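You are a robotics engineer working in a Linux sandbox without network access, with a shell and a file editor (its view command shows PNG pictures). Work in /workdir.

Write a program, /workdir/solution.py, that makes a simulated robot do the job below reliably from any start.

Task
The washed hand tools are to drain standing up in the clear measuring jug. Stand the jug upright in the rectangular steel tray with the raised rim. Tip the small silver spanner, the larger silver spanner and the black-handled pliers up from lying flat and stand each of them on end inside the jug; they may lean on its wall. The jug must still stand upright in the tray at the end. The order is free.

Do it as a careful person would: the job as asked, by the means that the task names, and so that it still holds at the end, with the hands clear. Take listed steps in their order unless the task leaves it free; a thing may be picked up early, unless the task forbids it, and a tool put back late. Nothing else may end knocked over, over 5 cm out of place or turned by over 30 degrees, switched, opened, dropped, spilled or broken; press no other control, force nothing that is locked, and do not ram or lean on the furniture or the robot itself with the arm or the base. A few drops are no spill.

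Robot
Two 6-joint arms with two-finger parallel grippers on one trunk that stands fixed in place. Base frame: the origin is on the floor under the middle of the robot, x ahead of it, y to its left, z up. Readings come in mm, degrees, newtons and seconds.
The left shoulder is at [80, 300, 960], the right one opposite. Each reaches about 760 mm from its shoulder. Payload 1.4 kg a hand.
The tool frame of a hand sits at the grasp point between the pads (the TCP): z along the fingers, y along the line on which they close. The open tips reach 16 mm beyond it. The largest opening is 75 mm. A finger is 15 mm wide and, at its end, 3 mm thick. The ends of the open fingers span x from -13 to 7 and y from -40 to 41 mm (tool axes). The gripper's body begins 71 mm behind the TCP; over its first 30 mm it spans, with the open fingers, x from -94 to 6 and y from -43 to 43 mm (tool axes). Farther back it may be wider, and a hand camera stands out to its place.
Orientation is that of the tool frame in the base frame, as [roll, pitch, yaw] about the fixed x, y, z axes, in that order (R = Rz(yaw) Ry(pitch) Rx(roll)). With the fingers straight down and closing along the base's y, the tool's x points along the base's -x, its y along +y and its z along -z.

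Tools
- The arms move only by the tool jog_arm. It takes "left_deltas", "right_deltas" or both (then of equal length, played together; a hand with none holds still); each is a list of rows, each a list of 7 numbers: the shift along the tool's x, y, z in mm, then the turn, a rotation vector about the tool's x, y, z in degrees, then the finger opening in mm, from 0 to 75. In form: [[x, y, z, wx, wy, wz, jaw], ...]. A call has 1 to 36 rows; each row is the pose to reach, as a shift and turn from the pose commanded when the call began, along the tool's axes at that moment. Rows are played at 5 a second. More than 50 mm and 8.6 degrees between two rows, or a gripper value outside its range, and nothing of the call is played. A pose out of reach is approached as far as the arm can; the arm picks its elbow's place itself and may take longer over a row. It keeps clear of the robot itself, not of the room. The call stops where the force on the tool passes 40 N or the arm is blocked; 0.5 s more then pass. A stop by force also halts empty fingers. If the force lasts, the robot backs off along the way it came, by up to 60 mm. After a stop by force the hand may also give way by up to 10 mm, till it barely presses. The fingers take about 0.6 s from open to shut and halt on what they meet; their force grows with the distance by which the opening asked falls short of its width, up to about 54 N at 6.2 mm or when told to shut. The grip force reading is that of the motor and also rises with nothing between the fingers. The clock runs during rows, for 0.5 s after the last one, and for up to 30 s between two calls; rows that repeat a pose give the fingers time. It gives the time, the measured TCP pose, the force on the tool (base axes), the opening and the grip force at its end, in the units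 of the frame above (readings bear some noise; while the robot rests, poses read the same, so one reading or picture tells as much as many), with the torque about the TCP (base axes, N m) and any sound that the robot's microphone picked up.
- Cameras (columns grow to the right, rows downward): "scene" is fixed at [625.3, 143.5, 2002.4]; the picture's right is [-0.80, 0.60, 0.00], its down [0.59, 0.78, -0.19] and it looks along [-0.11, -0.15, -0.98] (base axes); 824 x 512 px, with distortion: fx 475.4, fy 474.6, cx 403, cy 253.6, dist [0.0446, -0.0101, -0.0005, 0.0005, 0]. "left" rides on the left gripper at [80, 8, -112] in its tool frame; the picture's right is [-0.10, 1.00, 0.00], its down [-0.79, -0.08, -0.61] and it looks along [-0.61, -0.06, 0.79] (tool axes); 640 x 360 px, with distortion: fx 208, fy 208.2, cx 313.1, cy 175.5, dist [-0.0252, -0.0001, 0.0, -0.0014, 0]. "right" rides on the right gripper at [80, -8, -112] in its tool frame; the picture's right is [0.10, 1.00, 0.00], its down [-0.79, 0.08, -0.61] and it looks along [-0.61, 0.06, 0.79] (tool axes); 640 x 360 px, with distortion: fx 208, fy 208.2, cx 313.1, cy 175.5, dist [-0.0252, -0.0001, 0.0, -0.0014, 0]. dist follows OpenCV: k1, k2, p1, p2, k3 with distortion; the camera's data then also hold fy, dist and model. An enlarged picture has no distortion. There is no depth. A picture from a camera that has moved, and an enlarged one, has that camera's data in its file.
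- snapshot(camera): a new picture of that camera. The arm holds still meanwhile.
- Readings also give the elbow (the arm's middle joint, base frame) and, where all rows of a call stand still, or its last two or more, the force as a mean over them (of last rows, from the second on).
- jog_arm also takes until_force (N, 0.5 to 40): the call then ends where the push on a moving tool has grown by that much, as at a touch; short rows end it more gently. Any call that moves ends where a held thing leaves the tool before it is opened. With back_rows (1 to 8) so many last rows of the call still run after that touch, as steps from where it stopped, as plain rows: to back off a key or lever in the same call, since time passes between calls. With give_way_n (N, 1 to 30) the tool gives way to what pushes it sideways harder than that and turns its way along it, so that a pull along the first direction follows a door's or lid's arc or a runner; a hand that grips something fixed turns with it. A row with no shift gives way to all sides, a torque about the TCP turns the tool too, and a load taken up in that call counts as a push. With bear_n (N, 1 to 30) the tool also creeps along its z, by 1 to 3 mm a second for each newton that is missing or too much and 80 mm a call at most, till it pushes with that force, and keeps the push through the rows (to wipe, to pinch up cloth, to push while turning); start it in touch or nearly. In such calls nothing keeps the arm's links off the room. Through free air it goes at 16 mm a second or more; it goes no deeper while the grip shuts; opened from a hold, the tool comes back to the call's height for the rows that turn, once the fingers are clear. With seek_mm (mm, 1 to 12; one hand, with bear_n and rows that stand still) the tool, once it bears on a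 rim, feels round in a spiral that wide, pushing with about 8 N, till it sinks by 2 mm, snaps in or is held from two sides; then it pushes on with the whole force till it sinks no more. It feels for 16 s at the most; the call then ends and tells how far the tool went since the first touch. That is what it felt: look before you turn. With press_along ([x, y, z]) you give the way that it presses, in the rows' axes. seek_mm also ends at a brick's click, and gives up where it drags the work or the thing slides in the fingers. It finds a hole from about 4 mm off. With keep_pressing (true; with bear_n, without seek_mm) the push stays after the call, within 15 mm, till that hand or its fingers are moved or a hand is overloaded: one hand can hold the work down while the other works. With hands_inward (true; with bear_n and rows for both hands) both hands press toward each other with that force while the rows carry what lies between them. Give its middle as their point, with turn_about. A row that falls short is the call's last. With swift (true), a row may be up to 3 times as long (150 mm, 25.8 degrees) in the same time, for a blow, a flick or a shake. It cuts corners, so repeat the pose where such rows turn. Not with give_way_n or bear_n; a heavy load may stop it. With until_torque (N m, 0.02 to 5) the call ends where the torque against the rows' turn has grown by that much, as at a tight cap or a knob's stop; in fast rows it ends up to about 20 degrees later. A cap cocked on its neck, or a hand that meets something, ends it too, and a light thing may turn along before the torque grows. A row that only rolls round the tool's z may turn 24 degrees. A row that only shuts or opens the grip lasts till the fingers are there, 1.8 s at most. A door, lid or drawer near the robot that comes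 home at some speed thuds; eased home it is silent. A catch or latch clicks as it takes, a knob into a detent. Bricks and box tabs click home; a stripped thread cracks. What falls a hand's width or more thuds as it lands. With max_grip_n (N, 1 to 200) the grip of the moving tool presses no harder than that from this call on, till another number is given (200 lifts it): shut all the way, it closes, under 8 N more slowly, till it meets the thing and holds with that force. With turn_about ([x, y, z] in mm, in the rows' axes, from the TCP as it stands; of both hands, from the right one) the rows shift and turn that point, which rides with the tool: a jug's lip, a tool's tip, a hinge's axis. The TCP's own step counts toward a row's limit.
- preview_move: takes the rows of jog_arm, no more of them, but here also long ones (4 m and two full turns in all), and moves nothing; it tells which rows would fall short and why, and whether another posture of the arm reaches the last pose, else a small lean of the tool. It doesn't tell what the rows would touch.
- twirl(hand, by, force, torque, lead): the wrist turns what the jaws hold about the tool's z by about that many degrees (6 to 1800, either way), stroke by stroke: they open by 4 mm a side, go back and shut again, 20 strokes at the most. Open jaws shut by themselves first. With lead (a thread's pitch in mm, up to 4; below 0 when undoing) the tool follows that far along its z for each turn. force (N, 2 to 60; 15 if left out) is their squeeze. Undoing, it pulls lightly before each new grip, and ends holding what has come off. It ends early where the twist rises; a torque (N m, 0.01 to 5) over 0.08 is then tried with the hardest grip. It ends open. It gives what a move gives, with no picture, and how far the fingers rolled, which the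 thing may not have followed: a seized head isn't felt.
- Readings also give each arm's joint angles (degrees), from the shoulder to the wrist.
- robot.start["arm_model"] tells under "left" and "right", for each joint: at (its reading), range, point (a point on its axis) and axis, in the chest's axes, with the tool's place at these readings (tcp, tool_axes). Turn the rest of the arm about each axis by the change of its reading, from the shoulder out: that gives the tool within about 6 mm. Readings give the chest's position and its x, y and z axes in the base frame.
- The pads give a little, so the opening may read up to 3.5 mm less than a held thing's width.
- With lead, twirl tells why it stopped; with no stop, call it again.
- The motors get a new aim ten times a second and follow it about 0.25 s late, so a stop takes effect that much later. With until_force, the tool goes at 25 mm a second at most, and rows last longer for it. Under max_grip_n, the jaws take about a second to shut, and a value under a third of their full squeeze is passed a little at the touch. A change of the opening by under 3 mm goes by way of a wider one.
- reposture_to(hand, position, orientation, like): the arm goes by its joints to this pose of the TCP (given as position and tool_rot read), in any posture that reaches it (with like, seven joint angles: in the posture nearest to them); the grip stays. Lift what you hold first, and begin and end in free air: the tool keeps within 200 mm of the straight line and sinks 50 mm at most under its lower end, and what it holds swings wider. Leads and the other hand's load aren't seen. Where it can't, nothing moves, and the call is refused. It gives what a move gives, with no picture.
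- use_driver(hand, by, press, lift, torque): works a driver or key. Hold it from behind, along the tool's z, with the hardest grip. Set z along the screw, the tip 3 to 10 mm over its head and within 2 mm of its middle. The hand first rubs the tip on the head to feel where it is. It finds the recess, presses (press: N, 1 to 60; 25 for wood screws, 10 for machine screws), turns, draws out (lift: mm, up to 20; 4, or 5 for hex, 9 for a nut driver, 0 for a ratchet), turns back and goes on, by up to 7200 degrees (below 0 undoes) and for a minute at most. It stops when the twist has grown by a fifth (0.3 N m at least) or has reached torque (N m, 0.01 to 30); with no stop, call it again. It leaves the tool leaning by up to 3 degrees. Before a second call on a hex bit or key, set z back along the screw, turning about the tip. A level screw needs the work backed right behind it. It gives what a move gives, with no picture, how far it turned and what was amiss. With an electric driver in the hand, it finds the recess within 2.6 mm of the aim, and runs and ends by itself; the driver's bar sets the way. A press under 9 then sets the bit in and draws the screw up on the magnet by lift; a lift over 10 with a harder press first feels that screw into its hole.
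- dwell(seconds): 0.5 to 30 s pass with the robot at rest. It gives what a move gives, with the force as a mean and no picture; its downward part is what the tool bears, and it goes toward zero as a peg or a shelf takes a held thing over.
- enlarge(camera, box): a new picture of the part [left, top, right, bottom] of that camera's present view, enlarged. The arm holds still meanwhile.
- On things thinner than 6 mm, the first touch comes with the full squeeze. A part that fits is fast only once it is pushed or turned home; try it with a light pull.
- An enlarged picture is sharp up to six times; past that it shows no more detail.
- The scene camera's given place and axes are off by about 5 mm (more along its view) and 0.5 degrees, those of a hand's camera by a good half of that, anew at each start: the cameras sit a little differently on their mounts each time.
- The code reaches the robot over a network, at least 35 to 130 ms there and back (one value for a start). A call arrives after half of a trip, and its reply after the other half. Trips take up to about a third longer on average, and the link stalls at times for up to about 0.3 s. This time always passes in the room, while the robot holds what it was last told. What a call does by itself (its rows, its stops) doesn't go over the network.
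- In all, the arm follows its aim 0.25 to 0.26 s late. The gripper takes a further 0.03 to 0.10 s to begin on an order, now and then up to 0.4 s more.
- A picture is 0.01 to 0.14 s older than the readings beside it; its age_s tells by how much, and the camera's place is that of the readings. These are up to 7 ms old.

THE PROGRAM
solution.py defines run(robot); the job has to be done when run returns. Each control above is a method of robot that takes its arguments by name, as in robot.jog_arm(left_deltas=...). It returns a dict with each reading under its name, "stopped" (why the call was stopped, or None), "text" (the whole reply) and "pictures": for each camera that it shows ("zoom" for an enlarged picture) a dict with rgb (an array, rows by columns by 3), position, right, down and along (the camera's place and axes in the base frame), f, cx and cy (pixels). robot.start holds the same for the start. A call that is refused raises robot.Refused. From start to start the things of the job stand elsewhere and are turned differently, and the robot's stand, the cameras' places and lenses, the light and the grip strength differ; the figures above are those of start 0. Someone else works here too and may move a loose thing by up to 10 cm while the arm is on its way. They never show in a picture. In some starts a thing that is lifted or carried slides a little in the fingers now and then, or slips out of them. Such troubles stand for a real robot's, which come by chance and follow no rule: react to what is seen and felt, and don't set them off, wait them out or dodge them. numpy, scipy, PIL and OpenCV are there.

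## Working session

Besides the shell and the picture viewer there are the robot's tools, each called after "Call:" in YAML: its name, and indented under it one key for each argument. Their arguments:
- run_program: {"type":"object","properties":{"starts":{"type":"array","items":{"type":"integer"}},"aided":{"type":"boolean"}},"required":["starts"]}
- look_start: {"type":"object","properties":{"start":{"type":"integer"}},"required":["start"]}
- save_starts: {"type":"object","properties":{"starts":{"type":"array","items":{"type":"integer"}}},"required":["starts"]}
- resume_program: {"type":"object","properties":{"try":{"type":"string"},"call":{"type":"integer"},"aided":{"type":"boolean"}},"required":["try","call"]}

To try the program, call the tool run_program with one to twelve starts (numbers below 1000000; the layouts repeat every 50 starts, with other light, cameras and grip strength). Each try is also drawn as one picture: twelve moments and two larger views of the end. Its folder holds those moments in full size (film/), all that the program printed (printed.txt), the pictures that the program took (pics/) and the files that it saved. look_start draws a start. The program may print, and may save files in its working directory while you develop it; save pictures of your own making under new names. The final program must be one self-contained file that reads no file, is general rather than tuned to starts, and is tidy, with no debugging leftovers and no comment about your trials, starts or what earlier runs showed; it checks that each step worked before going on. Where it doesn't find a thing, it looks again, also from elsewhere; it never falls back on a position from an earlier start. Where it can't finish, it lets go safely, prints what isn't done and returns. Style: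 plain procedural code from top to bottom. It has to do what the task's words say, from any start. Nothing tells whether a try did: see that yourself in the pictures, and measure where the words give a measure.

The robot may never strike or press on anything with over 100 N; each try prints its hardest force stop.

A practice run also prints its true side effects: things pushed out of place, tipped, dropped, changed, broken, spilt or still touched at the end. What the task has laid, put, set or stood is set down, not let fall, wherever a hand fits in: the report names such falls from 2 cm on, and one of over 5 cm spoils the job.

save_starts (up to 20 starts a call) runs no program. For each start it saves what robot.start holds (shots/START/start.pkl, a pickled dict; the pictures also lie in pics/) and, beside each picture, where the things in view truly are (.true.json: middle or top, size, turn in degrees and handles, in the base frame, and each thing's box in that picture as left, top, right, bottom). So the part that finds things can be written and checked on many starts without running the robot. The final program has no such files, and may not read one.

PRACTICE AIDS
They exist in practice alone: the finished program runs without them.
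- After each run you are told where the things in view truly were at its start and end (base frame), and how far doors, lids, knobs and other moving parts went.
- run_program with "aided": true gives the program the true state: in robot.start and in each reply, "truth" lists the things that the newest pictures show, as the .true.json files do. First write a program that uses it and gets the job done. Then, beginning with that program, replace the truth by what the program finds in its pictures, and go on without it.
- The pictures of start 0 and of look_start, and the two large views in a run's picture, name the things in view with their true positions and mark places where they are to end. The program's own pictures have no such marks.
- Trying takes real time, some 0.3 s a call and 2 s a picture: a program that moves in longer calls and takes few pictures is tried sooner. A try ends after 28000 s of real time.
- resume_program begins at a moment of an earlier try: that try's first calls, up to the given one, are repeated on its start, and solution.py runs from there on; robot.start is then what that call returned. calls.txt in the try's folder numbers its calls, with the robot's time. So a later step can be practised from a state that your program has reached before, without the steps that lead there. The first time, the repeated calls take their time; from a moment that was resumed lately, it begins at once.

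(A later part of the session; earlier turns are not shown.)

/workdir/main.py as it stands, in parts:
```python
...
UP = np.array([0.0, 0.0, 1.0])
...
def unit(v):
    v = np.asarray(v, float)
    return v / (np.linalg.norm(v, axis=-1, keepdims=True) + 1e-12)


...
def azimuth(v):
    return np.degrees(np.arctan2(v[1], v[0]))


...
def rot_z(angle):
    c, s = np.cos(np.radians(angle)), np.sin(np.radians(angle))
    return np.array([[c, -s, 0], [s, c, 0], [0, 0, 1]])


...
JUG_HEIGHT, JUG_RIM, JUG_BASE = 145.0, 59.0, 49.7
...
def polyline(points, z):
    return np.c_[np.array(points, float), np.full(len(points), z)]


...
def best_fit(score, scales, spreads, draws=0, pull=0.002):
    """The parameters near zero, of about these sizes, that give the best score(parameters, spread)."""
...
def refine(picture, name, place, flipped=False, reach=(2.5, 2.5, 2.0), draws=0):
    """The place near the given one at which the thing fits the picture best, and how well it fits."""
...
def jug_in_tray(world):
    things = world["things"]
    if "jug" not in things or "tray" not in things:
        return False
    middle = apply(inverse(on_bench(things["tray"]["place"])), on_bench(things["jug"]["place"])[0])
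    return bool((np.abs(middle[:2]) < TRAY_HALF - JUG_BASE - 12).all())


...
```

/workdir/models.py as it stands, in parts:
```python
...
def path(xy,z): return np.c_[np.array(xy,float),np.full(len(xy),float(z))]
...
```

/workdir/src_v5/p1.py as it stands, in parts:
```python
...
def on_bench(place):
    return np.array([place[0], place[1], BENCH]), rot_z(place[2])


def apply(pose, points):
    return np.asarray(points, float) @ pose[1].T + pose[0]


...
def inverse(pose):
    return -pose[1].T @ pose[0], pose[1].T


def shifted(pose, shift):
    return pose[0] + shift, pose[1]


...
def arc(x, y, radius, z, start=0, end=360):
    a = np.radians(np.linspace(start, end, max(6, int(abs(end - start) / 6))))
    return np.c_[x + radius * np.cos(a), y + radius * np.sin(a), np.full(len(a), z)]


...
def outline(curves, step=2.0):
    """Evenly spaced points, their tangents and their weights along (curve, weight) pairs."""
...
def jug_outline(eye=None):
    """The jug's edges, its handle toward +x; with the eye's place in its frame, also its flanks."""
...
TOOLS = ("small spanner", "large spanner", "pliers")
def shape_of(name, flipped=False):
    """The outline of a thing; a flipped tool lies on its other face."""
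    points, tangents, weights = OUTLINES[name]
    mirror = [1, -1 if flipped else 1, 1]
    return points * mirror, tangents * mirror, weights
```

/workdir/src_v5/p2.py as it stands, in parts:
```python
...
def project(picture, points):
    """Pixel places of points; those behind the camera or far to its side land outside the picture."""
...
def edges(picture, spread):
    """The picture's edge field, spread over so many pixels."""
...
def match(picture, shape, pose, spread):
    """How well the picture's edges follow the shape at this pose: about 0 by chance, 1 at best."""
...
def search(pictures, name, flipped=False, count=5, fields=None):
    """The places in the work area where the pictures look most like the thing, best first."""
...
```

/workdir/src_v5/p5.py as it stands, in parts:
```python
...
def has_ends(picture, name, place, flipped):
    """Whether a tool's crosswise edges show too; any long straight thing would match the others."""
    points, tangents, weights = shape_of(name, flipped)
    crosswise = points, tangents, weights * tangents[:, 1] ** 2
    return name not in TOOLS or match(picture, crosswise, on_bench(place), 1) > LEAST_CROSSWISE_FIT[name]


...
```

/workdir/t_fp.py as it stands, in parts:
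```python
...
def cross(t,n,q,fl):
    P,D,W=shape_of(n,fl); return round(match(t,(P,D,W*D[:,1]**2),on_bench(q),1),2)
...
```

```bash
cd /workdir/runs/031_start20 && ls; ls pics | grep -v json | wc -l; ls pics | grep png | tail -90 | tr '\n' ' '; echo; grep -n -v "jog_arm" calls.txt | tail -110 | cut -c1-130
```

```text
calls.txt
film
film.png
pics
printed.txt
solution.py
180
216_zoom.png 217_zoom.png 218_zoom.png 219_zoom.png 220_zoom.png 222_right.png 225_right.png 227_right.png 229_right.png 231_right.png 233_right.png 238_left.png 240_left.png 242_left.png 244_left.png 247_left.png 249_left.png 252_zoom.png 256_right.png 259_left.png 274_zoom.png 275_right.png 305_zoom.png 306_zoom.png 307_zoom.png 308_zoom.png 309_zoom.png 310_zoom.png 311_zoom.png 312_zoom.png 313_zoom.png 314_zoom.png 315_zoom.png 316_zoom.png 317_zoom.png 318_zoom.png 319_zoom.png 320_zoom.png 321_zoom.png 323_right.png 325_right.png 327_right.png 329_right.png 331_right.png 333_right.png 338_left.png 340_left.png 342_left.png 344_left.png 346_left.png 348_left.png 352_zoom.png 353_zoom.png 354_zoom.png 355_zoom.png 356_zoom.png 357_zoom.png 358_zoom.png 359_zoom.png 361_right.png 363_right.png 365_right.png 367_right.png 369_right.png 371_right.png 376_left.png 378_left.png 380_left.png 382_left.png 384_left.png 386_left.png 389_zoom.png 391_zoom.png 392_zoom.png 393_zoom.png 394_zoom.png 395_zoom.png 396_zoom.png 398_right.png 400_right.png 402_right.png 404_right.png 406_right.png 408_right.png 413_left.png 415_left.png 417_left.png 419_left.png 421_left.png 423_left.png 
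178:178 285.8 s enlarge
179:179 286.0 s enlarge
180:180 286.1 s enlarge
181:181 286.3 s enlarge
182:182 286.4 s enlarge
183:183 286.6 s enlarge
184:184 287.0 s enlarge
185:185 287.6 s enlarge
186:186 288.2 s enlarge
187:187 288.8 s enlarge
188:188 288.9 s enlarge
189:189 289.0 s enlarge
190:190 289.1 s enlarge
191:191 290.0 s enlarge
193:193 293.4 s snapshot
195:195 295.8 s snapshot
197:197 298.1 s snapshot
199:199 300.5 s snapshot
201:201 303.1 s snapshot
203:203 305.2 s snapshot
205:205 312.1 s reposture_to
207:207 318.1 s snapshot
209:209 320.4 s snapshot
211:211 323.0 s snapshot
213:213 325.4 s snapshot
215:215 328.0 s snapshot
217:217 330.2 s snapshot
219:219 337.3 s reposture_to
220:220 341.3 s enlarge
222:222 348.4 s dwell
223:223 348.6 s snapshot
226:226 357.2 s snapshot
240:240 378.4 s enlarge
241:241 378.5 s snapshot
265:265 422.6 s reposture_to
267:267 429.8 s reposture_to
268:268 429.9 s enlarge
269:269 430.9 s enlarge
270:270 431.1 s enlarge
271:271 431.2 s enlarge
272:272 431.4 s enlarge
273:273 431.5 s enlarge
274:274 431.7 s enlarge
275:275 431.9 s enlarge
276:276 432.0 s enlarge
277:277 432.2 s enlarge
278:278 432.7 s enlarge
279:279 433.3 s enlarge
280:280 433.9 s enlarge
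281:281 434.0 s enlarge
282:282 434.1 s enlarge
283:283 434.2 s enlarge
284:284 435.0 s enlarge
286:286 438.4 s snapshot
288:288 440.7 s snapshot
290:290 443.1 s snapshot
292:292 445.4 s snapshot
294:294 448.0 s snapshot
296:296 450.2 s snapshot
298:298 457.1 s reposture_to
300:300 463.1 s snapshot
302:302 465.4 s snapshot
304:304 468.0 s snapshot
306:306 470.4 s snapshot
308:308 473.0 s snapshot
310:310 475.1 s snapshot
312:312 482.0 s reposture_to
313:313 485.2 s enlarge
314:314 485.7 s enlarge
315:315 486.2 s enlarge
316:316 486.4 s enlarge
317:317 486.5 s enlarge
318:318 486.6 s enlarge
319:319 487.4 s enlarge
320:320 487.6 s enlarge
322:322 491.2 s snapshot
324:324 493.5 s snapshot
326:326 496.0 s snapshot
328:328 498.3 s snapshot
330:330 500.9 s snapshot
332:332 503.1 s snapshot
334:334 509.9 s reposture_to
336:336 516.2 s snapshot
338:338 518.5 s snapshot
340:340 521.1 s snapshot
342:342 523.4 s snapshot
344:344 526.0 s snapshot
346:346 528.1 s snapshot
348:348 535.0 s reposture_to
349:349 538.4 s enlarge
350:350 538.9 s enlarge
351:351 539.4 s enlarge
352:352 539.6 s enlarge
353:353 539.7 s enlarge
354:354 539.8 s enlarge
355:355 540.8 s enlarge
357:357 544.2 s snapshot
359:359 546.5 s snapshot
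361:361 548.9 s snapshot
363:363 551.2 s snapshot
365:365 553.8 s snapshot
367:367 556.0 s snapshot
369:369 562.9 s reposture_to
371:371 568.5 s snapshot
373:373 570.9 s snapshot
375:375 573.4 s snapshot
377:377 575.8 s snapshot
379:379 578.3 s snapshot
381:381 580.5 s snapshot
383:383 587.4 s reposture_to
```

View /workdir/runs/031_start20/film.png

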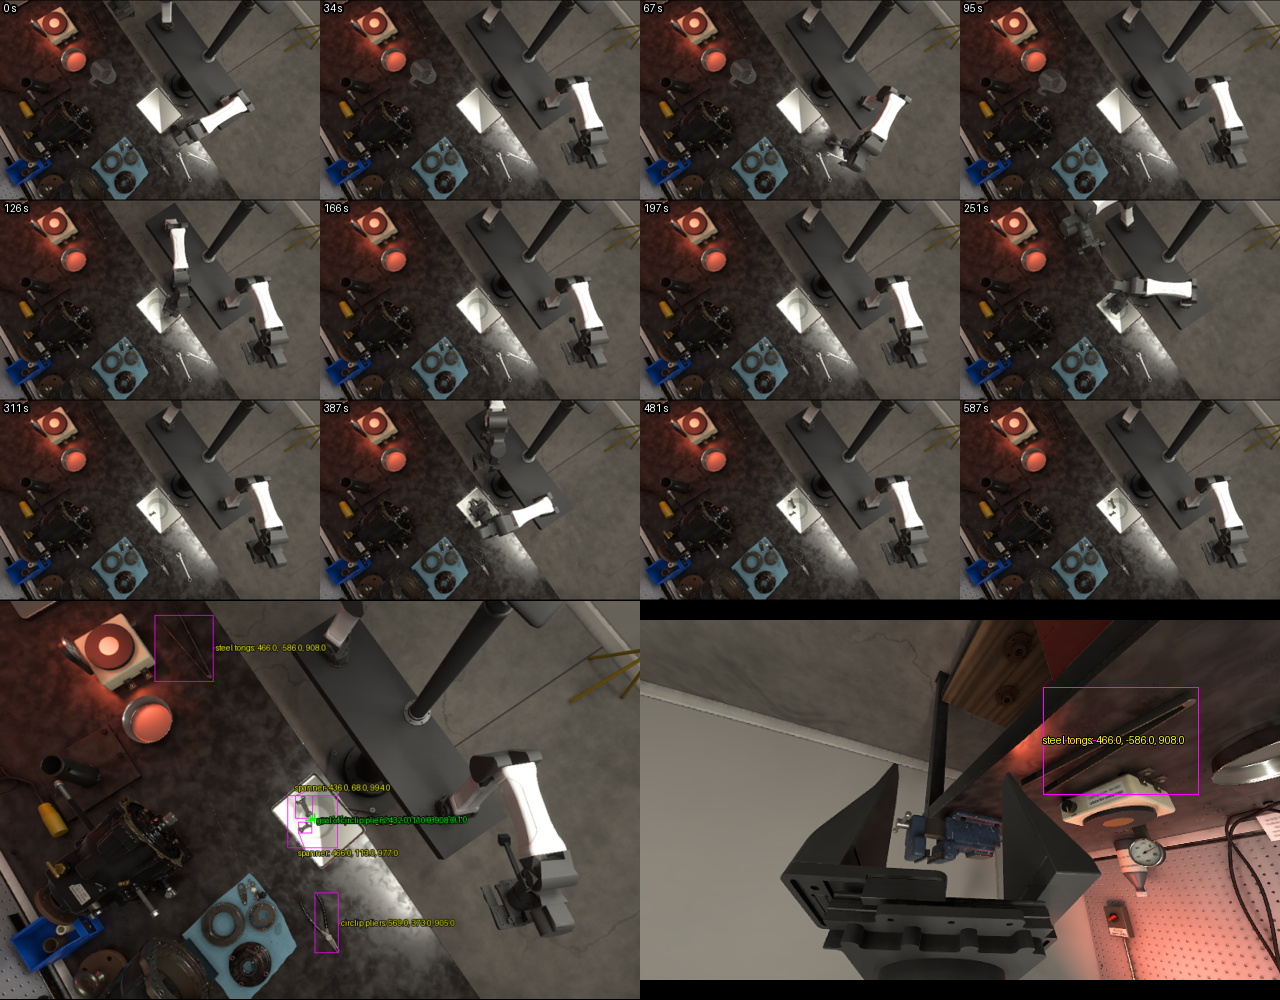

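```bash
cd /workdir && cat mv.py | head -20; cat > t_20.py <<'E'
import sys,json,glob,cv2,numpy as np
from main import *
from PIL import Image
def load(f):
    d=json.load(open(f[:-4]+'.json')); d=d.get('camera',d)
    p={k:(np.array(v) if isinstance(v,list) else v) for k,v in d.items()}; p['rgb']=np.array(Image.open(f).convert('RGB')); return p
if __name__=='__main__':
    print(open('runs/031_start20/pics/306_zoom.json').read()[:600])
    fs=sorted(glob.glob('runs/031_start20/pics/*_zoom.png'))
    jug=np.array([432,110,14.]); tray=np.array([421,113,97.])
    for f in fs:
        p=load(f); c=p['position']+p['along']*0
        d=p['along']+(p['rgb'].shape[1]/2-p['cx'])/p['f']*p['right']+(p['rgb'].shape[0]/2-p['cy'])/p['f']*p['down']; t=(950-c[2])/d[2]; m=c+t*d
        wid=p['rgb'].shape[1]/p['f']*t
        if np.hypot(*(m[:2]-jug[:2]))<40 and wid<600:
            a=refine(p,'jug',jug,False,(8,8,6),600); b=refine(p,'tray',tray,False,(8,8,6),600)
            print(f[-12:],int(wid),'jug %.2f'%a[0],a[1].round(),'tray %.2f'%b[0],b[1].round())
E
python t_20.py
```

```text
import numpy as np
from kin import *
np.set_printoptions(precision=1,suppress=True,linewidth=200)
LO=np.array([-148,-88,0,2,-88,2,-118.]); HI=np.array([173,118,0,175,88,178,118.])
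cmd={}; jaw={'left':75,'right':75}; last={}
def meas(r,h): return np.array(r[h+'_position']),rpy_to_R(r[h+'_tool_rot'])
def ok(h,p,R,m=3):
    q=ik(h,p,R)
    if q is None: return False
    i=[0,1,3,4,5,6]
    return bool(np.all(q[i]>LO[i]+m) and np.all(q[i]<HI[i]-m) and q[3]>25)
def show(r,h,tag=''):
    p,R=cmd[h]; pm,Rm=meas(r,h)
    print(tag,h[0],'t',r['clock'],r['stopped'] or '','pos',pm,'err',pm-p,Rot.from_matrix(Rm@R.T).as_rotvec(degrees=True),'F',r[h+'_force'],'w',r[h+'_grip_width'],r[h+'_gripper_force'],[v for k,v in r.items() if 'reach' in k or 'sound' in k or 'hear' in k] or '')
def play(robot,h,poses,j=None,**k):
    if j is not None: jaw[h]=j
    for i in range(0,len(poses),36):
        p0,R0=cmd[h]
        rows=[[*(R0.T@(p-p0)),*Rot.from_matrix(R0.T@R).as_rotvec(degrees=True),jaw[h]] for p,R in poses[i:i+36]]
        r=robot.jog_arm(**{h+'_deltas':[[float(v) for v in w] for w in rows]},**k)
{"position": [466.7, 173.2, 2045.1], "right": [-0.8268, 0.5626, 0.0], "down": [0.5585, 0.8208, -0.1198], "along": [-0.0674, -0.0991, -0.9928], "f": 2870.5, "cx": 252.3, "cy": 288.5, "age_s": 0.07}
007_zoom.png 460 jug 0.11 [446. 107.  10.] tray 0.92 [415. 122.  96.]
025_zoom.png 460 jug 0.11 [446. 107.   9.] tray 0.92 [415. 122.  96.]
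048_zoom.png 460 jug 0.11 [446. 106.  13.] tray 0.92 [415. 122.  96.]
064_zoom.png 460 jug 0.11 [447. 108.   9.] tray 0.92 [415. 122.  96.]
084_zoom.png 460 jug 0.26 [417. 114.  14.] tray 0.75 [415. 122.  96.]
097_zoom.png 460 jug 0.32 [425. 120.  14.] tray 0.90 [415. 122.  96.]
101_zoom.png 409 jug 0.37 [423. 120.  14.] tray 0.92 [415. 122.  96.]
106_zoom.png 409 jug 0.39 [424. 118.  15.] tray 0.93 [415. 122.  96.]
170_zoom.png 409 jug 0.31 [424. 118.  15.] tray 0.82 [415. 122.  96.]
212_zoom.png 460 jug 0.33 [425. 120.  13.] tray 0.90 [415. 122.  96.]
215_zoom.png 409 jug 0.33 [425. 120.  14.] tray 0.91 [415. 122.  96.]
220_zoom.png 409 jug 0.34 [426. 119.  14.] tray 0.92 [415. 122.  96.]
274_zoom.png 409 jug 0.34 [425. 120.  13.] tray 0.77 [415. 122.  96.]
314_zoom.png 460 jug 0.29 [426. 118.  15.] tray 0.90 [415. 122.  96.]
316_zoom.png 409 jug 0.30 [426. 118.  15.] tray 0.92 [415. 122.  96.]
352_zoom.png 460 jug 0.29 [425. 119.  15.] tray 0.90 [415. 122.  96.]
359_zoom.png 410 jug 0.30 [426. 118.  15.] tray 0.91 [415. 122.  97.]
389_zoom.png 460 jug 0.29 [425. 119.  15.] tray 0.90 [415. 122.  96.]
```

```bash
cd /workdir && python - <<'E'
from t_20 import *
ims=[]
for n in (106,316):
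    p=load(f'runs/031_start20/pics/{n}_zoom.png'); print(p['rgb'].shape)
    im=p['rgb'].copy(); g=p['rgb'].astype(float).mean(2)
    st=np.clip((g-150)*255/105,0,255).astype(np.uint8); st=np.dstack([st]*3).copy()
    pl=np.array([425,119,15.]); sh=jug_outline(apply(inverse(on_bench(pl)),p['position']))
    for u,v in project(p,apply(on_bench(pl),sh[0])): cv2.circle(st,(int(u),int(v)),1,(255,0,0),-1)
    e=(np.abs(edges(p,1))*255).clip(0,255).astype(np.uint8)
    h,w=g.shape; s=np.s_[:, w//2-240:w//2+240]
    ims.append(np.hstack([im[s],st[s],np.dstack([e]*3)[s]]))
Image.fromarray(np.vstack(ims)).save('/tmp/j20.png')
E
```

```text
(511, 824, 3)
(511, 824, 3)
```

View /tmp/j20.png

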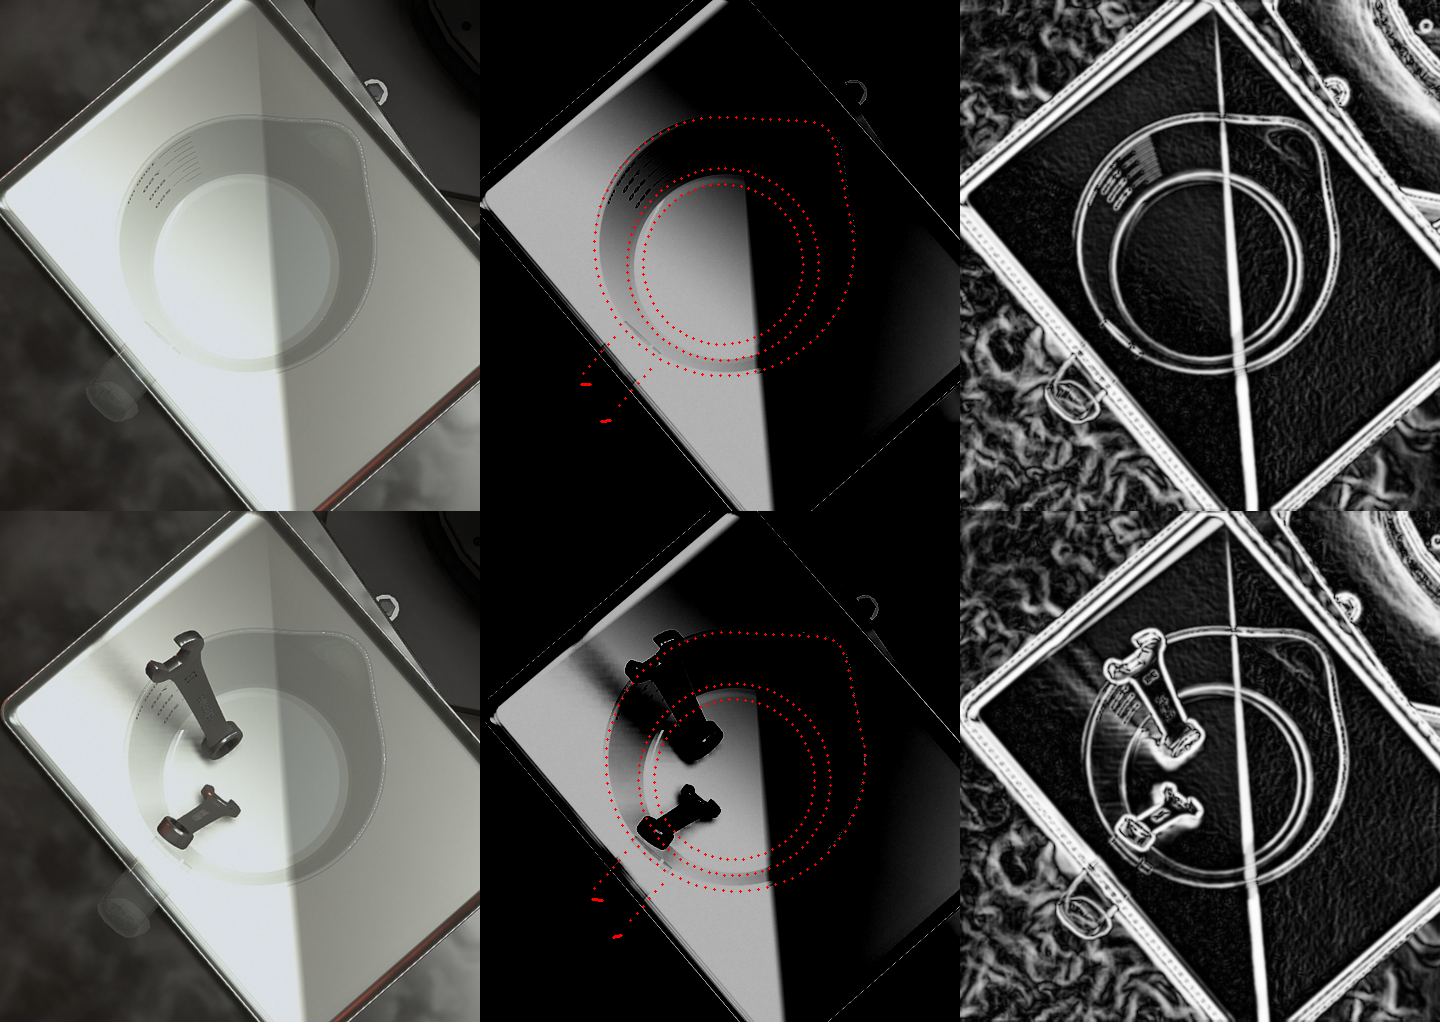

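```bash
cd /workdir && ls runs | wc -l; du -sh runs; ls runs | sed 's/_start.*//' | uniq -c | tr '\n' ' '; echo; grep -h "enlarge" runs/029_start103/log.txt | tail -4; grep -h "refine(pic jug" runs/029_start103/log.txt | head -3; ls runs/029_start103/pics | tail -5; ls runs/029_start103; cat runs/029_start103/pics/$(ls runs/029_start103/pics | grep true | tail -1) 2>/dev/null | head -c 600
```

```text
75
2.3G	runs
      1 002       1 003       1 004       1 005       3 006       1 007       1 008       3 009       3 010       1 011       2 012       1 013       1 014       3 015       4 016       2 017       1 018       1 019       1 020       1 021       6 022       1 023       1 024       5 025       1 026       6 027       8 028       8 029       1 030       5 031 
  #480 enlarge scene jug[615,-78,976]y-98t0z904 small[647,-56,976]y-4t72z908 large[637,-79,989]y156t66z907 pliers[626,-52,987]y143t122z905
  #481 enlarge scene jug[615,-78,976]y-98t0z904 small[647,-56,976]y-4t72z908 large[637,-79,989]y156t66z907 pliers[626,-52,987]y143t122z905
  #482 enlarge scene jug[615,-78,976]y-98t0z904 small[647,-56,976]y-4t72z908 large[637,-79,989]y156t66z907 pliers[626,-52,987]y143t122z905
  #483 enlarge scene jug[615,-78,976]y-98t0z904 small[647,-56,976]y-4t72z908 large[637,-79,989]y156t66z907 pliers[626,-52,987]y143t122z905
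refine(pic jug [ 548. -344. 258.] False) -> (0.67,[ 547.8 -344.3 260.6]) [0.0s]
refine(pic jug [ 547.8 -344.3 260.6] False (5,5,4) 300) -> (0.67,[ 547.8 -344.4 260.6]) [0.1s]
refine(pic jug [ 547.8 -344.3 260.6] False (16,16,12) 2500) -> (0.67,[ 547.7 -344.3 260.7]) [0.4s]
526_zoom.png
527_zoom.json
527_zoom.png
528_zoom.json
528_zoom.png
calls.txt
film
film.png
log.txt
pics
printed.txt
side1.pkl
side3.pkl
solution.py
```

```bash
cd /workdir && cat > t_jugset.py <<'E'
from t_20 import *
import re,os,pickle
def centre(p,z=970):
    c=p['position']; d=p['along']+(p['rgb'].shape[1]/2-p['cx'])/p['f']*p['right']+(p['rgb'].shape[0]/2-p['cy'])/p['f']*p['down']; t=(z-c[2])/d[2]; return c+t*d,p['rgb'].shape[1]/p['f']*t
FIN={'030_start156':(456,28,-51),'031_start20':(432,110,14),'031_start21':(552,-52,170),'031_start22':(533,0,35),'031_start23':(513,-14,-112),'031_start24':(538,15,-170)}
S=[]
for r in sorted(glob.glob('runs/0*')):
    fs=sorted(glob.glob(r+'/pics/*_zoom.png'),key=lambda f:int(os.path.basename(f).split('_')[0])); name=os.path.basename(r)
    if int(name[:3])<16: continue
    items=[]
    if os.path.exists(r+'/log.txt'):
        L=[l for l in open(r+'/log.txt') if re.match(r'\s+#\d+ enlarge',l)]
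        if len(L)!=len(fs): print(r,len(L),len(fs)); continue
        for f,l in zip(fs,L):
            m=re.search(r'jug\[(-?\d+),(-?\d+),(\d+)\]y(-?\d+)t(\d+)',l)
            if not m: continue
            x,y,z,yaw,t=map(float,m.groups())
            if z>978 or t>2: continue
            n=len([1 for q in re.findall(r'(?:small|large|pliers)\[(-?\d+),(-?\d+),(\d+)\]',l) if int(q[2])>940 and np.hypot(int(q[0])-x,int(q[1])-y)<80])
            items.append((f,np.array([x-14*np.cos(np.radians(yaw)),y-14*np.sin(np.radians(yaw)),yaw]),(n+1) if z>974 else 0))
    elif name in FIN:
        items=[(f,np.array(FIN[name],float),9) for f in fs]
    best={}
    for f,pl,k in items:
        d=json.load(open(f[:-4]+'.json')); p={kk:np.array(v) for kk,v in d.items()}; p['rgb']=np.zeros((511,824,1)); m,w=centre(p)
        if abs(w-402)<25 and np.hypot(*(m[:2]-pl[:2]))<35: best.setdefault(k,[]).append((f,pl))
    for k,v in best.items():
        for f,pl in ([v[0]] if k!=9 else v[::2]):
            p=load(f); fit,q=refine(p,'jug',pl,False,(10,10,3),800); S.append((f,k,q,fit))
pickle.dump(S,open('keep/jugset.pkl','wb'))
for k in (0,1,2,3,4,9):
    v=np.array([s[3] for s in S if s[1]==k]); print(k,len(v),np.percentile(v,[0,5,25,50,75,100]).round(2))
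E
time python t_jugset.py
```

```text
runs/016_start12 366 0
runs/016_start3 63 0
runs/016_start4 56 0
runs/016_start8 68 0
runs/022_start0 106 0
runs/022_start1 55 0
runs/022_start12 169 0
runs/022_start2 52 0
runs/022_start3 63 0
runs/022_start5 56 0
runs/025_start0 94 0
runs/025_start12 103 0
runs/025_start6 98 0
runs/025_start62 105 0
runs/025_start7 94 0
runs/026_start3 0 1
0 22 [0.5  0.56 0.58 0.61 0.65 0.68]
1 22 [0.46 0.48 0.52 0.54 0.55 0.58]
2 22 [0.25 0.26 0.37 0.46 0.48 0.52]
3 22 [0.34 0.34 0.36 0.4  0.45 0.48]
4 21 [0.15 0.17 0.23 0.35 0.41 0.45]
9 26 [0.28 0.3  0.38 0.43 0.46 0.54]
real	0m26.925s
user	0m24.518s
sys	0m0.417s
```

```bash
cd /workdir && python - <<'E'
s=open('t_jugset.py').read()
s=s.replace("""        for f,pl in ([v[0]] if k!=9 else v[::2]):
            p=load(f); fit,q=refine(p,'jug',pl,False,(10,10,3),800); S.append((f,k,q,fit))""","""        R=[(f,k,*refine(load(f),'jug',pl,False,(10,10,3),800)[::-1]) for f,pl in (v[:4] if k!=9 else v)]
        S+= [max(R,key=lambda r:r[3])] if k!=9 else [R[0],R[-1]]""")
open('t_jugset.py','w').write(s)
E
python t_jugset.py | tail -6; cat > t_jugprof.py <<'E'
from t_20 import *
import pickle
S=pickle.load(open('keep/jugset.pkl','rb'))
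np.set_printoptions(precision=2,suppress=True,linewidth=250)
P=[load(s[0]) for s in S]
def prof(sel,z,rs,a0=0,a1=360):
    return np.array([[match(p,outline([(arc(0,0,r,z,a0,a1),1)],4),on_bench(s[2]),0.01+0.5) for r in rs] for p,s in zip(P,S) if sel(s)])
for tag,sel in (('bench',lambda s:s[1]==0),('tray',lambda s:s[1]==1),('20',lambda s:'start20' in s[0])):
    rs=np.arange(39,53.); print(tag,'base',rs.astype(int)); print('  ',prof(sel,3+(tag!='bench')*4,rs).mean(0))
    rs=np.arange(54,63.,.5); print(tag,'rim',rs); print('  ',prof(sel,144+(tag!='bench')*4,rs,-130,130).mean(0))
E
python t_jugprof.py
```

```text
0 22 [0.5  0.58 0.58 0.61 0.65 0.68]
1 22 [0.46 0.48 0.52 0.54 0.56 0.58]
2 22 [0.44 0.44 0.48 0.51 0.52 0.56]
3 22 [0.39 0.39 0.45 0.47 0.48 0.53]
4 21 [0.32 0.34 0.4  0.42 0.45 0.52]
9 12 [0.3  0.31 0.38 0.43 0.46 0.54]
bench base [39 40 41 42 43 44 45 46 47 48 49 50 51 52]
   [0.29 0.37 0.39 0.33 0.14 0.08 0.08 0.14 0.29 0.37 0.5  0.58 0.44 0.22]
bench rim [54.  54.5 55.  55.5 56.  56.5 57.  57.5 58.  58.5 59.  59.5 60.  60.5 61.  61.5 62.  62.5]
   [0.03 0.04 0.05 0.09 0.17 0.27 0.38 0.45 0.49 0.58 0.68 0.67 0.6  0.51 0.44 0.35 0.24 0.14]
tray base [39 40 41 42 43 44 45 46 47 48 49 50 51 52]
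   [0.02 0.02 0.02 0.09 0.17 0.23 0.22 0.2  0.33 0.52 0.53 0.46 0.36 0.22]
tray rim [54.  54.5 55.  55.5 56.  56.5 57.  57.5 58.  58.5 59.  59.5 60.  60.5 61.  61.5 62.  62.5]
   [0.08 0.07 0.08 0.11 0.16 0.24 0.36 0.48 0.55 0.56 0.55 0.53 0.49 0.46 0.39 0.28 0.17 0.1 ]
20 base [39 40 41 42 43 44 45 46 47 48 49 50 51 52]
   [-0.07 -0.04 -0.02  0.02 -0.    0.18  0.44  0.39  0.22  0.24  0.34  0.29  0.13  0.05]
20 rim [54.  54.5 55.  55.5 56.  56.5 57.  57.5 58.  58.5 59.  59.5 60.  60.5 61.  61.5 62.  62.5]
   [ 0.05  0.08  0.12  0.17  0.35  0.51  0.58  0.47  0.33  0.27  0.3   0.31  0.29  0.23  0.13  0.02 -0.03 -0.03]
```

```bash
cd /workdir && cat > t_jugfalse.py <<'E'
from t_20 import *
import main,os,pickle
from t_jugset_util import centre
out=[]
for r in sorted(glob.glob('runs/0*')):
    name=os.path.basename(r)
    if int(name[:3])<22: continue
    fs=sorted(glob.glob(r+'/pics/*_zoom.png'),key=lambda f:int(os.path.basename(f).split('_')[0]))
    for f in fs[:12]:
        p=load(f); m,w=centre(p,900)
        if abs(w-485)<25:
            t=max((refine(p,'tray',g[1]) for g in search([p],'tray',count=2)),key=lambda a:a[0])
            G=search([p],'jug',count=10)
            F=[refine(p,'jug',g[1]) for g in G]
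            w={'things':{'tray':{'place':t[1]}}}
            ins=[a[0] for a in F if jug_in_tray({'things':{'tray':{'place':t[1]},'jug':{'place':a[1]}}})]
            # many local tries inside the tray
            rng=np.random.default_rng(0); loc=[]
            for k in range(12):
                q=apply(on_bench(t[1]),[rng.uniform(-55,55),rng.uniform(-25,25),0]); a=refine(p,'jug',np.r_[q[:2],rng.uniform(0,360)],False,(12,12,15),300)
                if jug_in_tray({'things':{'tray':{'place':t[1]},'jug':{'place':a[1]}}}): loc.append(a[0])
            print(name,'tray %.2f'%t[0],'any %.2f'%max(a[0] for a in F),'in %.2f'%max(ins+loc+[0]),flush=True); break
E
python - <<'E'
s=open('/workdir/t_jugset.py').read(); i=s.index('def centre'); j=s.index('FIN=')
open('/workdir/t_jugset_util.py','w').write('import numpy as np\n'+s[i:j])
E
time python t_jugfalse.py | awk '{printf "%s/%s/%s/%s  ", substr($1,10),$3,$5,$7} END{print ""}'
```

```text
10/0.91/0.22/0.10  112/0.88/0.32/0.20  50/0.91/0.30/0.18  53/0.94/0.25/0.21  55/0.93/0.35/0.22  57/0.88/0.25/0.19  103/0.92/0.37/0.21  52/0.90/0.28/0.20  56/0.94/0.29/0.21  58/0.93/0.35/0.21  59/0.87/0.22/0.16  60/0.90/0.27/0.22  64/0.92/0.25/0.21  69/0.94/0.30/0.20  103/0.92/0.37/0.21  110/0.92/0.27/0.21  119/0.94/0.31/0.18  153/0.88/0.27/0.19  61/0.91/0.34/0.20  63/0.88/0.39/0.21  66/0.93/0.27/0.16  68/0.81/0.26/0.19  156/0.90/0.39/0.20  20/0.92/0.29/0.21  21/0.91/0.25/0.19  22/0.93/0.24/0.19  23/0.90/0.28/0.17  24/0.94/0.23/0.21  
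real	0m46.452s
user	0m44.746s
sys	0m1.650s
```

```bash
cd /workdir && cat > t_jugvar.py <<'E'
from t_20 import *
import main,os,pickle
from t_jugset_util import centre
S=pickle.load(open('keep/jugset.pkl','rb'))
if not os.path.exists('keep/jugfalse.pkl'):
    Fa=[]
    for r in sorted(glob.glob('runs/0*')):
        name=os.path.basename(r)
        if int(name[:3])<22: continue
        fs=sorted(glob.glob(r+'/pics/*_zoom.png'),key=lambda f:int(os.path.basename(f).split('_')[0]))
        for f in fs[:12]:
            p=load(f); m,w=centre(p,900)
            if abs(w-485)<25:
                t=max((refine(p,'tray',g[1]) for g in search([p],'tray',count=2)),key=lambda a:a[0])
                F=sorted([refine(p,'jug',g[1]) for g in search([p],'jug',count=10)],key=lambda a:-a[0])[:3]
                rng=np.random.default_rng(0); loc=[]
                for k in range(12):
                    q=apply(on_bench(t[1]),[rng.uniform(-55,55),rng.uniform(-25,25),0]); a=refine(p,'jug',np.r_[q[:2],rng.uniform(0,360)],False,(12,12,15),300)
                    if jug_in_tray({'things':{'tray':{'place':t[1]},'jug':{'place':a[1]}}}): loc.append(a)
                Fa+=[(f,'any',a[1],a[0]) for a in F]+[(f,'in',a[1],a[0]) for a in sorted(loc,key=lambda a:-a[0])[:2]]; break
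    pickle.dump(Fa,open('keep/jugfalse.pkl','wb'))
Fa=pickle.load(open('keep/jugfalse.pkl','rb'))
C={}
def pic(f):
    if f not in C: C[f]=load(f)
    return C[f]
def model(eye,rims,rings,hw=2,ws=1.5,flank=.5):
    spout = np.array([[-41.7, 41.7], [-56, 23.5], [-67, 9.5], [-71, 3], [-71, -3], [-67, -9.5], [-56, -23.5], [-41.7, -41.7]])
    curves=[]
    for r,w in rims: curves+=[(arc(0,0,r,JUG_HEIGHT-1,-135,135),w),(polyline(spout*(r/59),JUG_HEIGHT-1),ws*w)]
    curves+=[(arc(0,0,r,3),w) for r,w in rings]
    curves += [(polyline([[62, y], [88, y]], 133), hw) for y in (11, -11)]
    bar = np.array([94.0, 0, 0]); section = np.array([6.5, 11, 0]); across = section * unit(section * np.cross(UP, eye - bar))
    curves += [(bar + s * across + np.outer([35, 120], UP), flank) for s in (1, -1)]
    reach = JUG_BASE + (JUG_RIM - JUG_BASE) * eye[2] / JUG_HEIGHT
    if np.hypot(eye[0], eye[1]) > 1.1 * reach:
        spread = np.degrees(np.arccos(reach / np.hypot(eye[0], eye[1])))
        fl = np.array([[JUG_BASE, 0, 5], [JUG_RIM - 2, 0, 120]])
        curves += [(fl @ rot_z(azimuth(eye) + s * spread).T, flank) for s in (1, -1)]
    return outline(curves,4)
def ev(s,mk,sp):
    p=pic(s[0]); sh=mk(apply(inverse(on_bench(s[2])),p['position']))
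    return best_fit(lambda x,spread:match(p,sh,on_bench(s[2]+x),spread),(2.5,2.5,2),(3,sp),0)[1]
V={'now':(lambda e:model(e,[(59,1)],[(49.7,.7),(41.5,.3)])),
   'r45':(lambda e:model(e,[(58.7,1)],[(49.2,.7),(44.8,.3)])),
   'dbl':(lambda e:model(e,[(57.6,.5),(59.6,.5)],[(49.2,.7),(44.8,.2),(40.8,.2)])),
   'r58':(lambda e:model(e,[(58.2,1)],[(48.8,.7),(44.8,.3)],hw=1))}
if __name__=='__main__':
  for n,mk in V.items():
    for sp in (1,2,3):
        T=[(s[1],ev(s,mk,sp),s[0]) for s in S]; F=[(s[1],ev(s,mk,sp)) for s in Fa]
        print(n,sp,' '.join(f"k{k}:{min(t[1] for t in T if t[0]==k):.2f}/{np.median([t[1] for t in T if t[0]==k]):.2f}" for k in (0,1,2,3,4,9)),'s20',[round(t[1],2) for t in T if 'start20' in t[2]],' '.join(f"{k}:{max(t[1] for t in F if t[0]==k):.2f}/{np.median([t[1] for t in F if t[0]==k]):.2f}" for k in ('any','in')),flush=True)
E
time python t_jugvar.py
```

```text
now 1 k0:0.50/0.60 k1:0.46/0.53 k2:0.44/0.51 k3:0.38/0.47 k4:0.32/0.42 k9:0.30/0.43 s20 [0.37, 0.3] any:0.39/0.26 in:0.23/0.18
now 2 k0:0.44/0.56 k1:0.42/0.48 k2:0.40/0.46 k3:0.35/0.42 k4:0.28/0.37 k9:0.27/0.38 s20 [0.32, 0.27] any:0.37/0.25 in:0.22/0.17
now 3 k0:0.41/0.51 k1:0.38/0.43 k2:0.35/0.42 k3:0.31/0.37 k4:0.25/0.33 k9:0.24/0.34 s20 [0.29, 0.24] any:0.36/0.24 in:0.21/0.17
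r45 1 k0:0.45/0.58 k1:0.48/0.54 k2:0.44/0.51 k3:0.38/0.47 k4:0.32/0.42 k9:0.36/0.43 s20 [0.42, 0.36] any:0.40/0.27 in:0.24/0.18
r45 2 k0:0.41/0.53 k1:0.41/0.48 k2:0.37/0.46 k3:0.32/0.42 k4:0.27/0.38 k9:0.32/0.38 s20 [0.37, 0.32] any:0.38/0.25 in:0.23/0.18
r45 3 k0:0.39/0.48 k1:0.38/0.43 k2:0.34/0.42 k3:0.29/0.37 k4:0.24/0.34 k9:0.28/0.34 s20 [0.33, 0.28] any:0.36/0.24 in:0.22/0.17
dbl 1 k0:0.43/0.55 k1:0.41/0.49 k2:0.39/0.45 k3:0.33/0.42 k4:0.26/0.37 k9:0.34/0.40 s20 [0.39, 0.34] any:0.37/0.25 in:0.23/0.17
dbl 2 k0:0.40/0.51 k1:0.38/0.44 k2:0.35/0.42 k3:0.30/0.38 k4:0.24/0.34 k9:0.29/0.35 s20 [0.34, 0.29] any:0.36/0.25 in:0.22/0.17
dbl 3 k0:0.37/0.46 k1:0.35/0.40 k2:0.31/0.39 k3:0.27/0.34 k4:0.22/0.31 k9:0.24/0.32 s20 [0.29, 0.24] any:0.34/0.23 in:0.21/0.16
r58 1 k0:0.42/0.55 k1:0.42/0.52 k2:0.37/0.49 k3:0.32/0.45 k4:0.27/0.41 k9:0.35/0.46 s20 [0.53, 0.47] any:0.38/0.27 in:0.24/0.18
r58 2 k0:0.39/0.50 k1:0.38/0.46 k2:0.33/0.44 k3:0.28/0.39 k4:0.25/0.35 k9:0.29/0.40 s20 [0.44, 0.38] any:0.37/0.26 in:0.23/0.18
r58 3 k0:0.37/0.45 k1:0.35/0.42 k2:0.31/0.39 k3:0.26/0.35 k4:0.21/0.31 k9:0.26/0.35 s20 [0.37, 0.31] any:0.36/0.24 in:0.23/0.16
real	1m35.589s
user	1m31.839s
sys	0m3.926s
```

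```bash
cd /workdir && cat > t_jugscale.py <<'E'
from t_jugvar import *
def evs(s,mk,sc):
    p=pic(s[0]); sh=mk(apply(inverse(on_bench(s[2])),p['position'])); 
    sight=unit(on_bench(s[2])[0]-p['position'])
    x,f=best_fit(lambda x,spread:match(p,sh,shifted(on_bench(s[2]+x[:3]),x[3]*sight),spread),(2.5,2.5,2,sc),(3,1),0)
    return f,x[3]
for n in ('now','r45'):
    mk=V[n]
    T=[(s[1],*evs(s,mk,10),s[0]) for s in S]; F=[(s[1],evs(s,mk,10)[0]) for s in Fa]
    print(n,' '.join(f"k{k}:{min(t[1] for t in T if t[0]==k):.2f}/{np.median([t[1] for t in T if t[0]==k]):.2f}" for k in (0,1,2,3,4,9)),'s20',[(round(t[1],2),round(t[2])) for t in T if 'start20' in t[3]],' '.join(f"{k}:{max(t[1] for t in F if t[0]==k):.2f}/{np.median([t[1] for t in F if t[0]==k]):.2f}" for k in ('any','in')),flush=True)
    if n=='now':
        D={}
        for t in T: D.setdefault(t[3].split('/')[1][9:],[]).append(int(t[2]))
        print(D)
E
time python t_jugscale.py
```

```text
now k0:0.58/0.68 k1:0.48/0.56 k2:0.45/0.54 k3:0.42/0.49 k4:0.36/0.44 k9:0.41/0.48 s20 [(0.48, 19), (0.41, 19)] any:0.39/0.27 in:0.24/0.19
{'10': [-11, -16, -15, -4, -8], '112': [-16, -13, -7, -6, -7], '50': [-25, -10, -10, -10, -6], '53': [12, -10, -8, -10, -11], '55': [-14, -7, -7, -12, -14], '57': [-13, 9, 10, 8, 6], '103': [1, 1, 2, 1, 2, 1, 2, 0, 0], '52': [-14, -18, -18, -18, -18], '56': [-10, -12, -13, -13, -13], '58': [-14, -6, -6, -6, -5], '59': [-17, 1, 0, 0, -6], '60': [-12, -12, -12, -12, -13], '64': [-20, -9, -9, -9, -10], '69': [-13, -16, -16, -15, -15], '110': [-13, -7, 1, 2, -14], '119': [-6, -4, -3, -3, -4], '153': [-13, -7, -7, -6, -4], '61': [-39, -21, -21, -21, -22], '63': [-21, -14, -15, -17, -14], '66': [-10, 3, 3, 0, 0], '68': [-17, -11, -10, -11, -13], '156': [23, 24], '20': [18, 18], '21': [-21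, -19], '22': [-11, -10], '23': [-5, -5], '24': [-17, -12]}
r45 k0:0.56/0.66 k1:0.51/0.57 k2:0.47/0.55 k3:0.43/0.49 k4:0.38/0.45 k9:0.42/0.50 s20 [(0.51, 14), (0.45, 14)] any:0.40/0.27 in:0.24/0.19
real	0m16.050s
user	0m14.986s
sys	0m1.255s
```

```bash
cd /workdir && cat > t_toolscale.py <<'E'
from t_20 import *
import re,os,pickle
from t_jugset_util import centre
def refine2(picture,name,place,flipped,sc):
    shape=shape_of(name,flipped); sight=unit(on_bench(place)[0]-picture['position'])
    x,f=best_fit(lambda x,spread:match(picture,shape,shifted(on_bench(place+x[:3]),x[3]*sight),spread),(2.5,2.5,2,sc),(3,1),0)
    return f,x[3]
rows=[]
for r in sorted(glob.glob('runs/0*')):
    name=os.path.basename(r)
    if int(name[:3])<22: continue
    fs=sorted(glob.glob(r+'/pics/*_zoom.png'),key=lambda f:int(os.path.basename(f).split('_')[0]))
    P=[load(f) for f in fs[:16]]; W=[centre(p,900) for p in P]
    tiles=[p for p,w in zip(P,W) if w[1]>700][:4]; close=[(p,w[0]) for p,w in zip(P,W) if abs(w[1]-333)<20]
    if len(tiles)<4: continue
    fields={}; o=[]
    for n in TOOLS:
        G=sorted([(s,pl,fl) for fl in (False,True) for s,pl in search(tiles,n,fl,10,fields)],key=lambda g:-g[0])
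        res=[]
        for s,pl,fl in G:
            c=[p for p,m in close if np.hypot(*(m[:2]-pl[:2]))<25]
            p=c[0] if c else min(tiles,key=lambda p:np.hypot(*(centre(p,900)[0][:2]-pl[:2])))
            f,q=refine(p,n,pl,fl); f2,d=refine2(p,n,pl,fl,10); res.append((f,f2,d,q,bool(c),has_ends(p,n,q,fl)))
        t=max([a for a in res if a[4]] or res,key=lambda a:a[0]); fa=[a for a in res if np.hypot(*(a[3][:2]-t[3][:2]))>40 and a[5]] or [(0,0)]
        rows.append((name,n,t[0],t[1],t[2],max(a[0] for a in fa),max(a[1] for a in fa)))
pickle.dump(rows,open('/tmp/ts.pkl','wb'))
for n in TOOLS:
    A=np.array([r[2:] for r in rows if r[1]==n]); print(n,len(A),'true',np.percentile(A[:,0],[0,10,50]).round(2),'scaled',np.percentile(A[:,1],[0,10,50]).round(2),'false',np.percentile(A[:,3],[50,90,100]).round(2),np.percentile(A[:,4],[50,90,100]).round(2))
    print('  ',[(r[0][9:],round(r[2],2),round(r[3],2),int(r[4])) for r in sorted([r for r in rows if r[1]==n],key=lambda r:r[2])[:5]])
E
time python t_toolscale.py
```

```text
small spanner 28 true [0.68 0.75 0.81] scaled [0.77 0.78 0.82] false [0.63 0.68 0.7 ] [0.63 0.68 0.7 ]
   [('66', 0.68, 0.77, 27), ('156', 0.7, 0.79, 33), ('56', 0.74, 0.81, 23), ('112', 0.75, 0.78, 10), ('57', 0.75, 0.77, 7)]
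large spanner 28 true [0.69 0.72 0.78] scaled [0.72 0.78 0.81] false [0.45 0.57 0.62] [0.45 0.58 0.62]
   [('56', 0.69, 0.72, 11), ('66', 0.71, 0.8, 24), ('64', 0.72, 0.81, 14), ('10', 0.73, 0.77, 31), ('55', 0.73, 0.82, 25)]
pliers 28 true [0.51 0.65 0.72] scaled [0.44 0.68 0.74] false [0.34 0.37 0.61] [0.35 0.38 0.61]
   [('68', 0.51, 0.51, 2), ('56', 0.52, 0.44, 6), ('23', 0.64, 0.69, -15), ('58', 0.65, 0.67, -14), ('52', 0.68, 0.72, -22)]
real	2m2.605s
user	2m1.978s
sys	0m0.762s
```

```bash
cd /workdir && for r in runs/02[789]_*; do echo -n "$(basename $r) "; grep -h "^best_find" $r/log.txt | head -5 | sed 's/.*best_find(\([a-z]*\).*fit:\([0-9.]*\).*/\1 \2/' | cut -c1-60 | tr '\n' ' '; echo; done; python - <<'E'
import pickle
for r in pickle.load(open('/tmp/ts.pkl','rb')):
    if r[1]=='pliers' and (r[2]<.6 or r[5]>.4): print(r)
E
```

```text
027_start10 tray 0.91 jug 0.66 large 0.73 small 0.76 pliers 0.75 
027_start112 tray 0.88 jug 0.59 large 0.76 small 0.75 pliers 0.69 
027_start50 tray 0.91 jug 0.60 large 0.78 small 0.81 pliers 0.79 
027_start53 tray 0.94 jug 0.58 large 0.82 small 0.86 pliers 0.70 
027_start55 tray 0.93 jug 0.57 large 0.73 small 0.84 pliers 0.76 
027_start57 tray 0.88 jug 0.58 large 0.76 small 0.75 pliers 0.74 
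028_start103 tray 0.92 jug 0.67 large 0.75 small 0.81 pliers 0.71 
028_start52 tray 0.90 jug 0.59 large 0.82 small 0.79 pliers 0.68 
028_start56 tray 0.94 jug 0.63 large 0.69 small 0.74 pliers 0.74 
028_start58 tray 0.93 jug 0.60 large 0.78 small 0.85 pliers 0.65 
028_start59 tray 0.86 jug 0.65 large 0.77 small 0.80 pliers 0.70 
028_start60 tray 0.90 jug 0.59 large 0.82 small 0.81 pliers 0.74 
028_start64 tray 0.92 jug 0.61 large 0.72 small 0.80 pliers 0.78 
028_start69 tray 0.94 jug 0.62 large 0.78 small 0.82 pliers 0.78 
029_start103 tray 0.92 jug 0.67 large 0.75 small 0.81 pliers 0.71 
029_start110 tray 0.90 jug 0.58 large 0.83 small 0.81 pliers 0.73 
029_start119 tray 0.91 jug 0.67 large 0.76 small 0.80 pliers 0.80 
029_start153 tray 0.88 jug 0.64 large 0.74 small 0.84 pliers 0.71 
029_start61 tray 0.91 jug 0.42 large 0.81 small 0.81 pliers 0.71 
029_start63 tray 0.88 jug 0.58 large 0.82 small 0.85 pliers 0.72 
029_start66 tray 0.93 jug 0.67 large 0.71 small 0.68 pliers 0.77 
029_start68 tray 0.81 jug 0.60 large 0.73 small 0.77 pliers 0.70 
('027_start10', 'pliers', 0.7540385683831733, 0.7557214573435802, np.float64(1.7657311668204456), 0.40369593219843153, 0.4052017322083807)
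('028_start56', 'pliers', 0.517054911162073, 0.4400664727251955, np.float64(6.121855991426923), 0, 0)
('029_start68', 'pliers', 0.5079653449526431, 0.5084226720763664, np.float64(2.329223965504229), 0.6055777043209333, 0.606421701510413)
```

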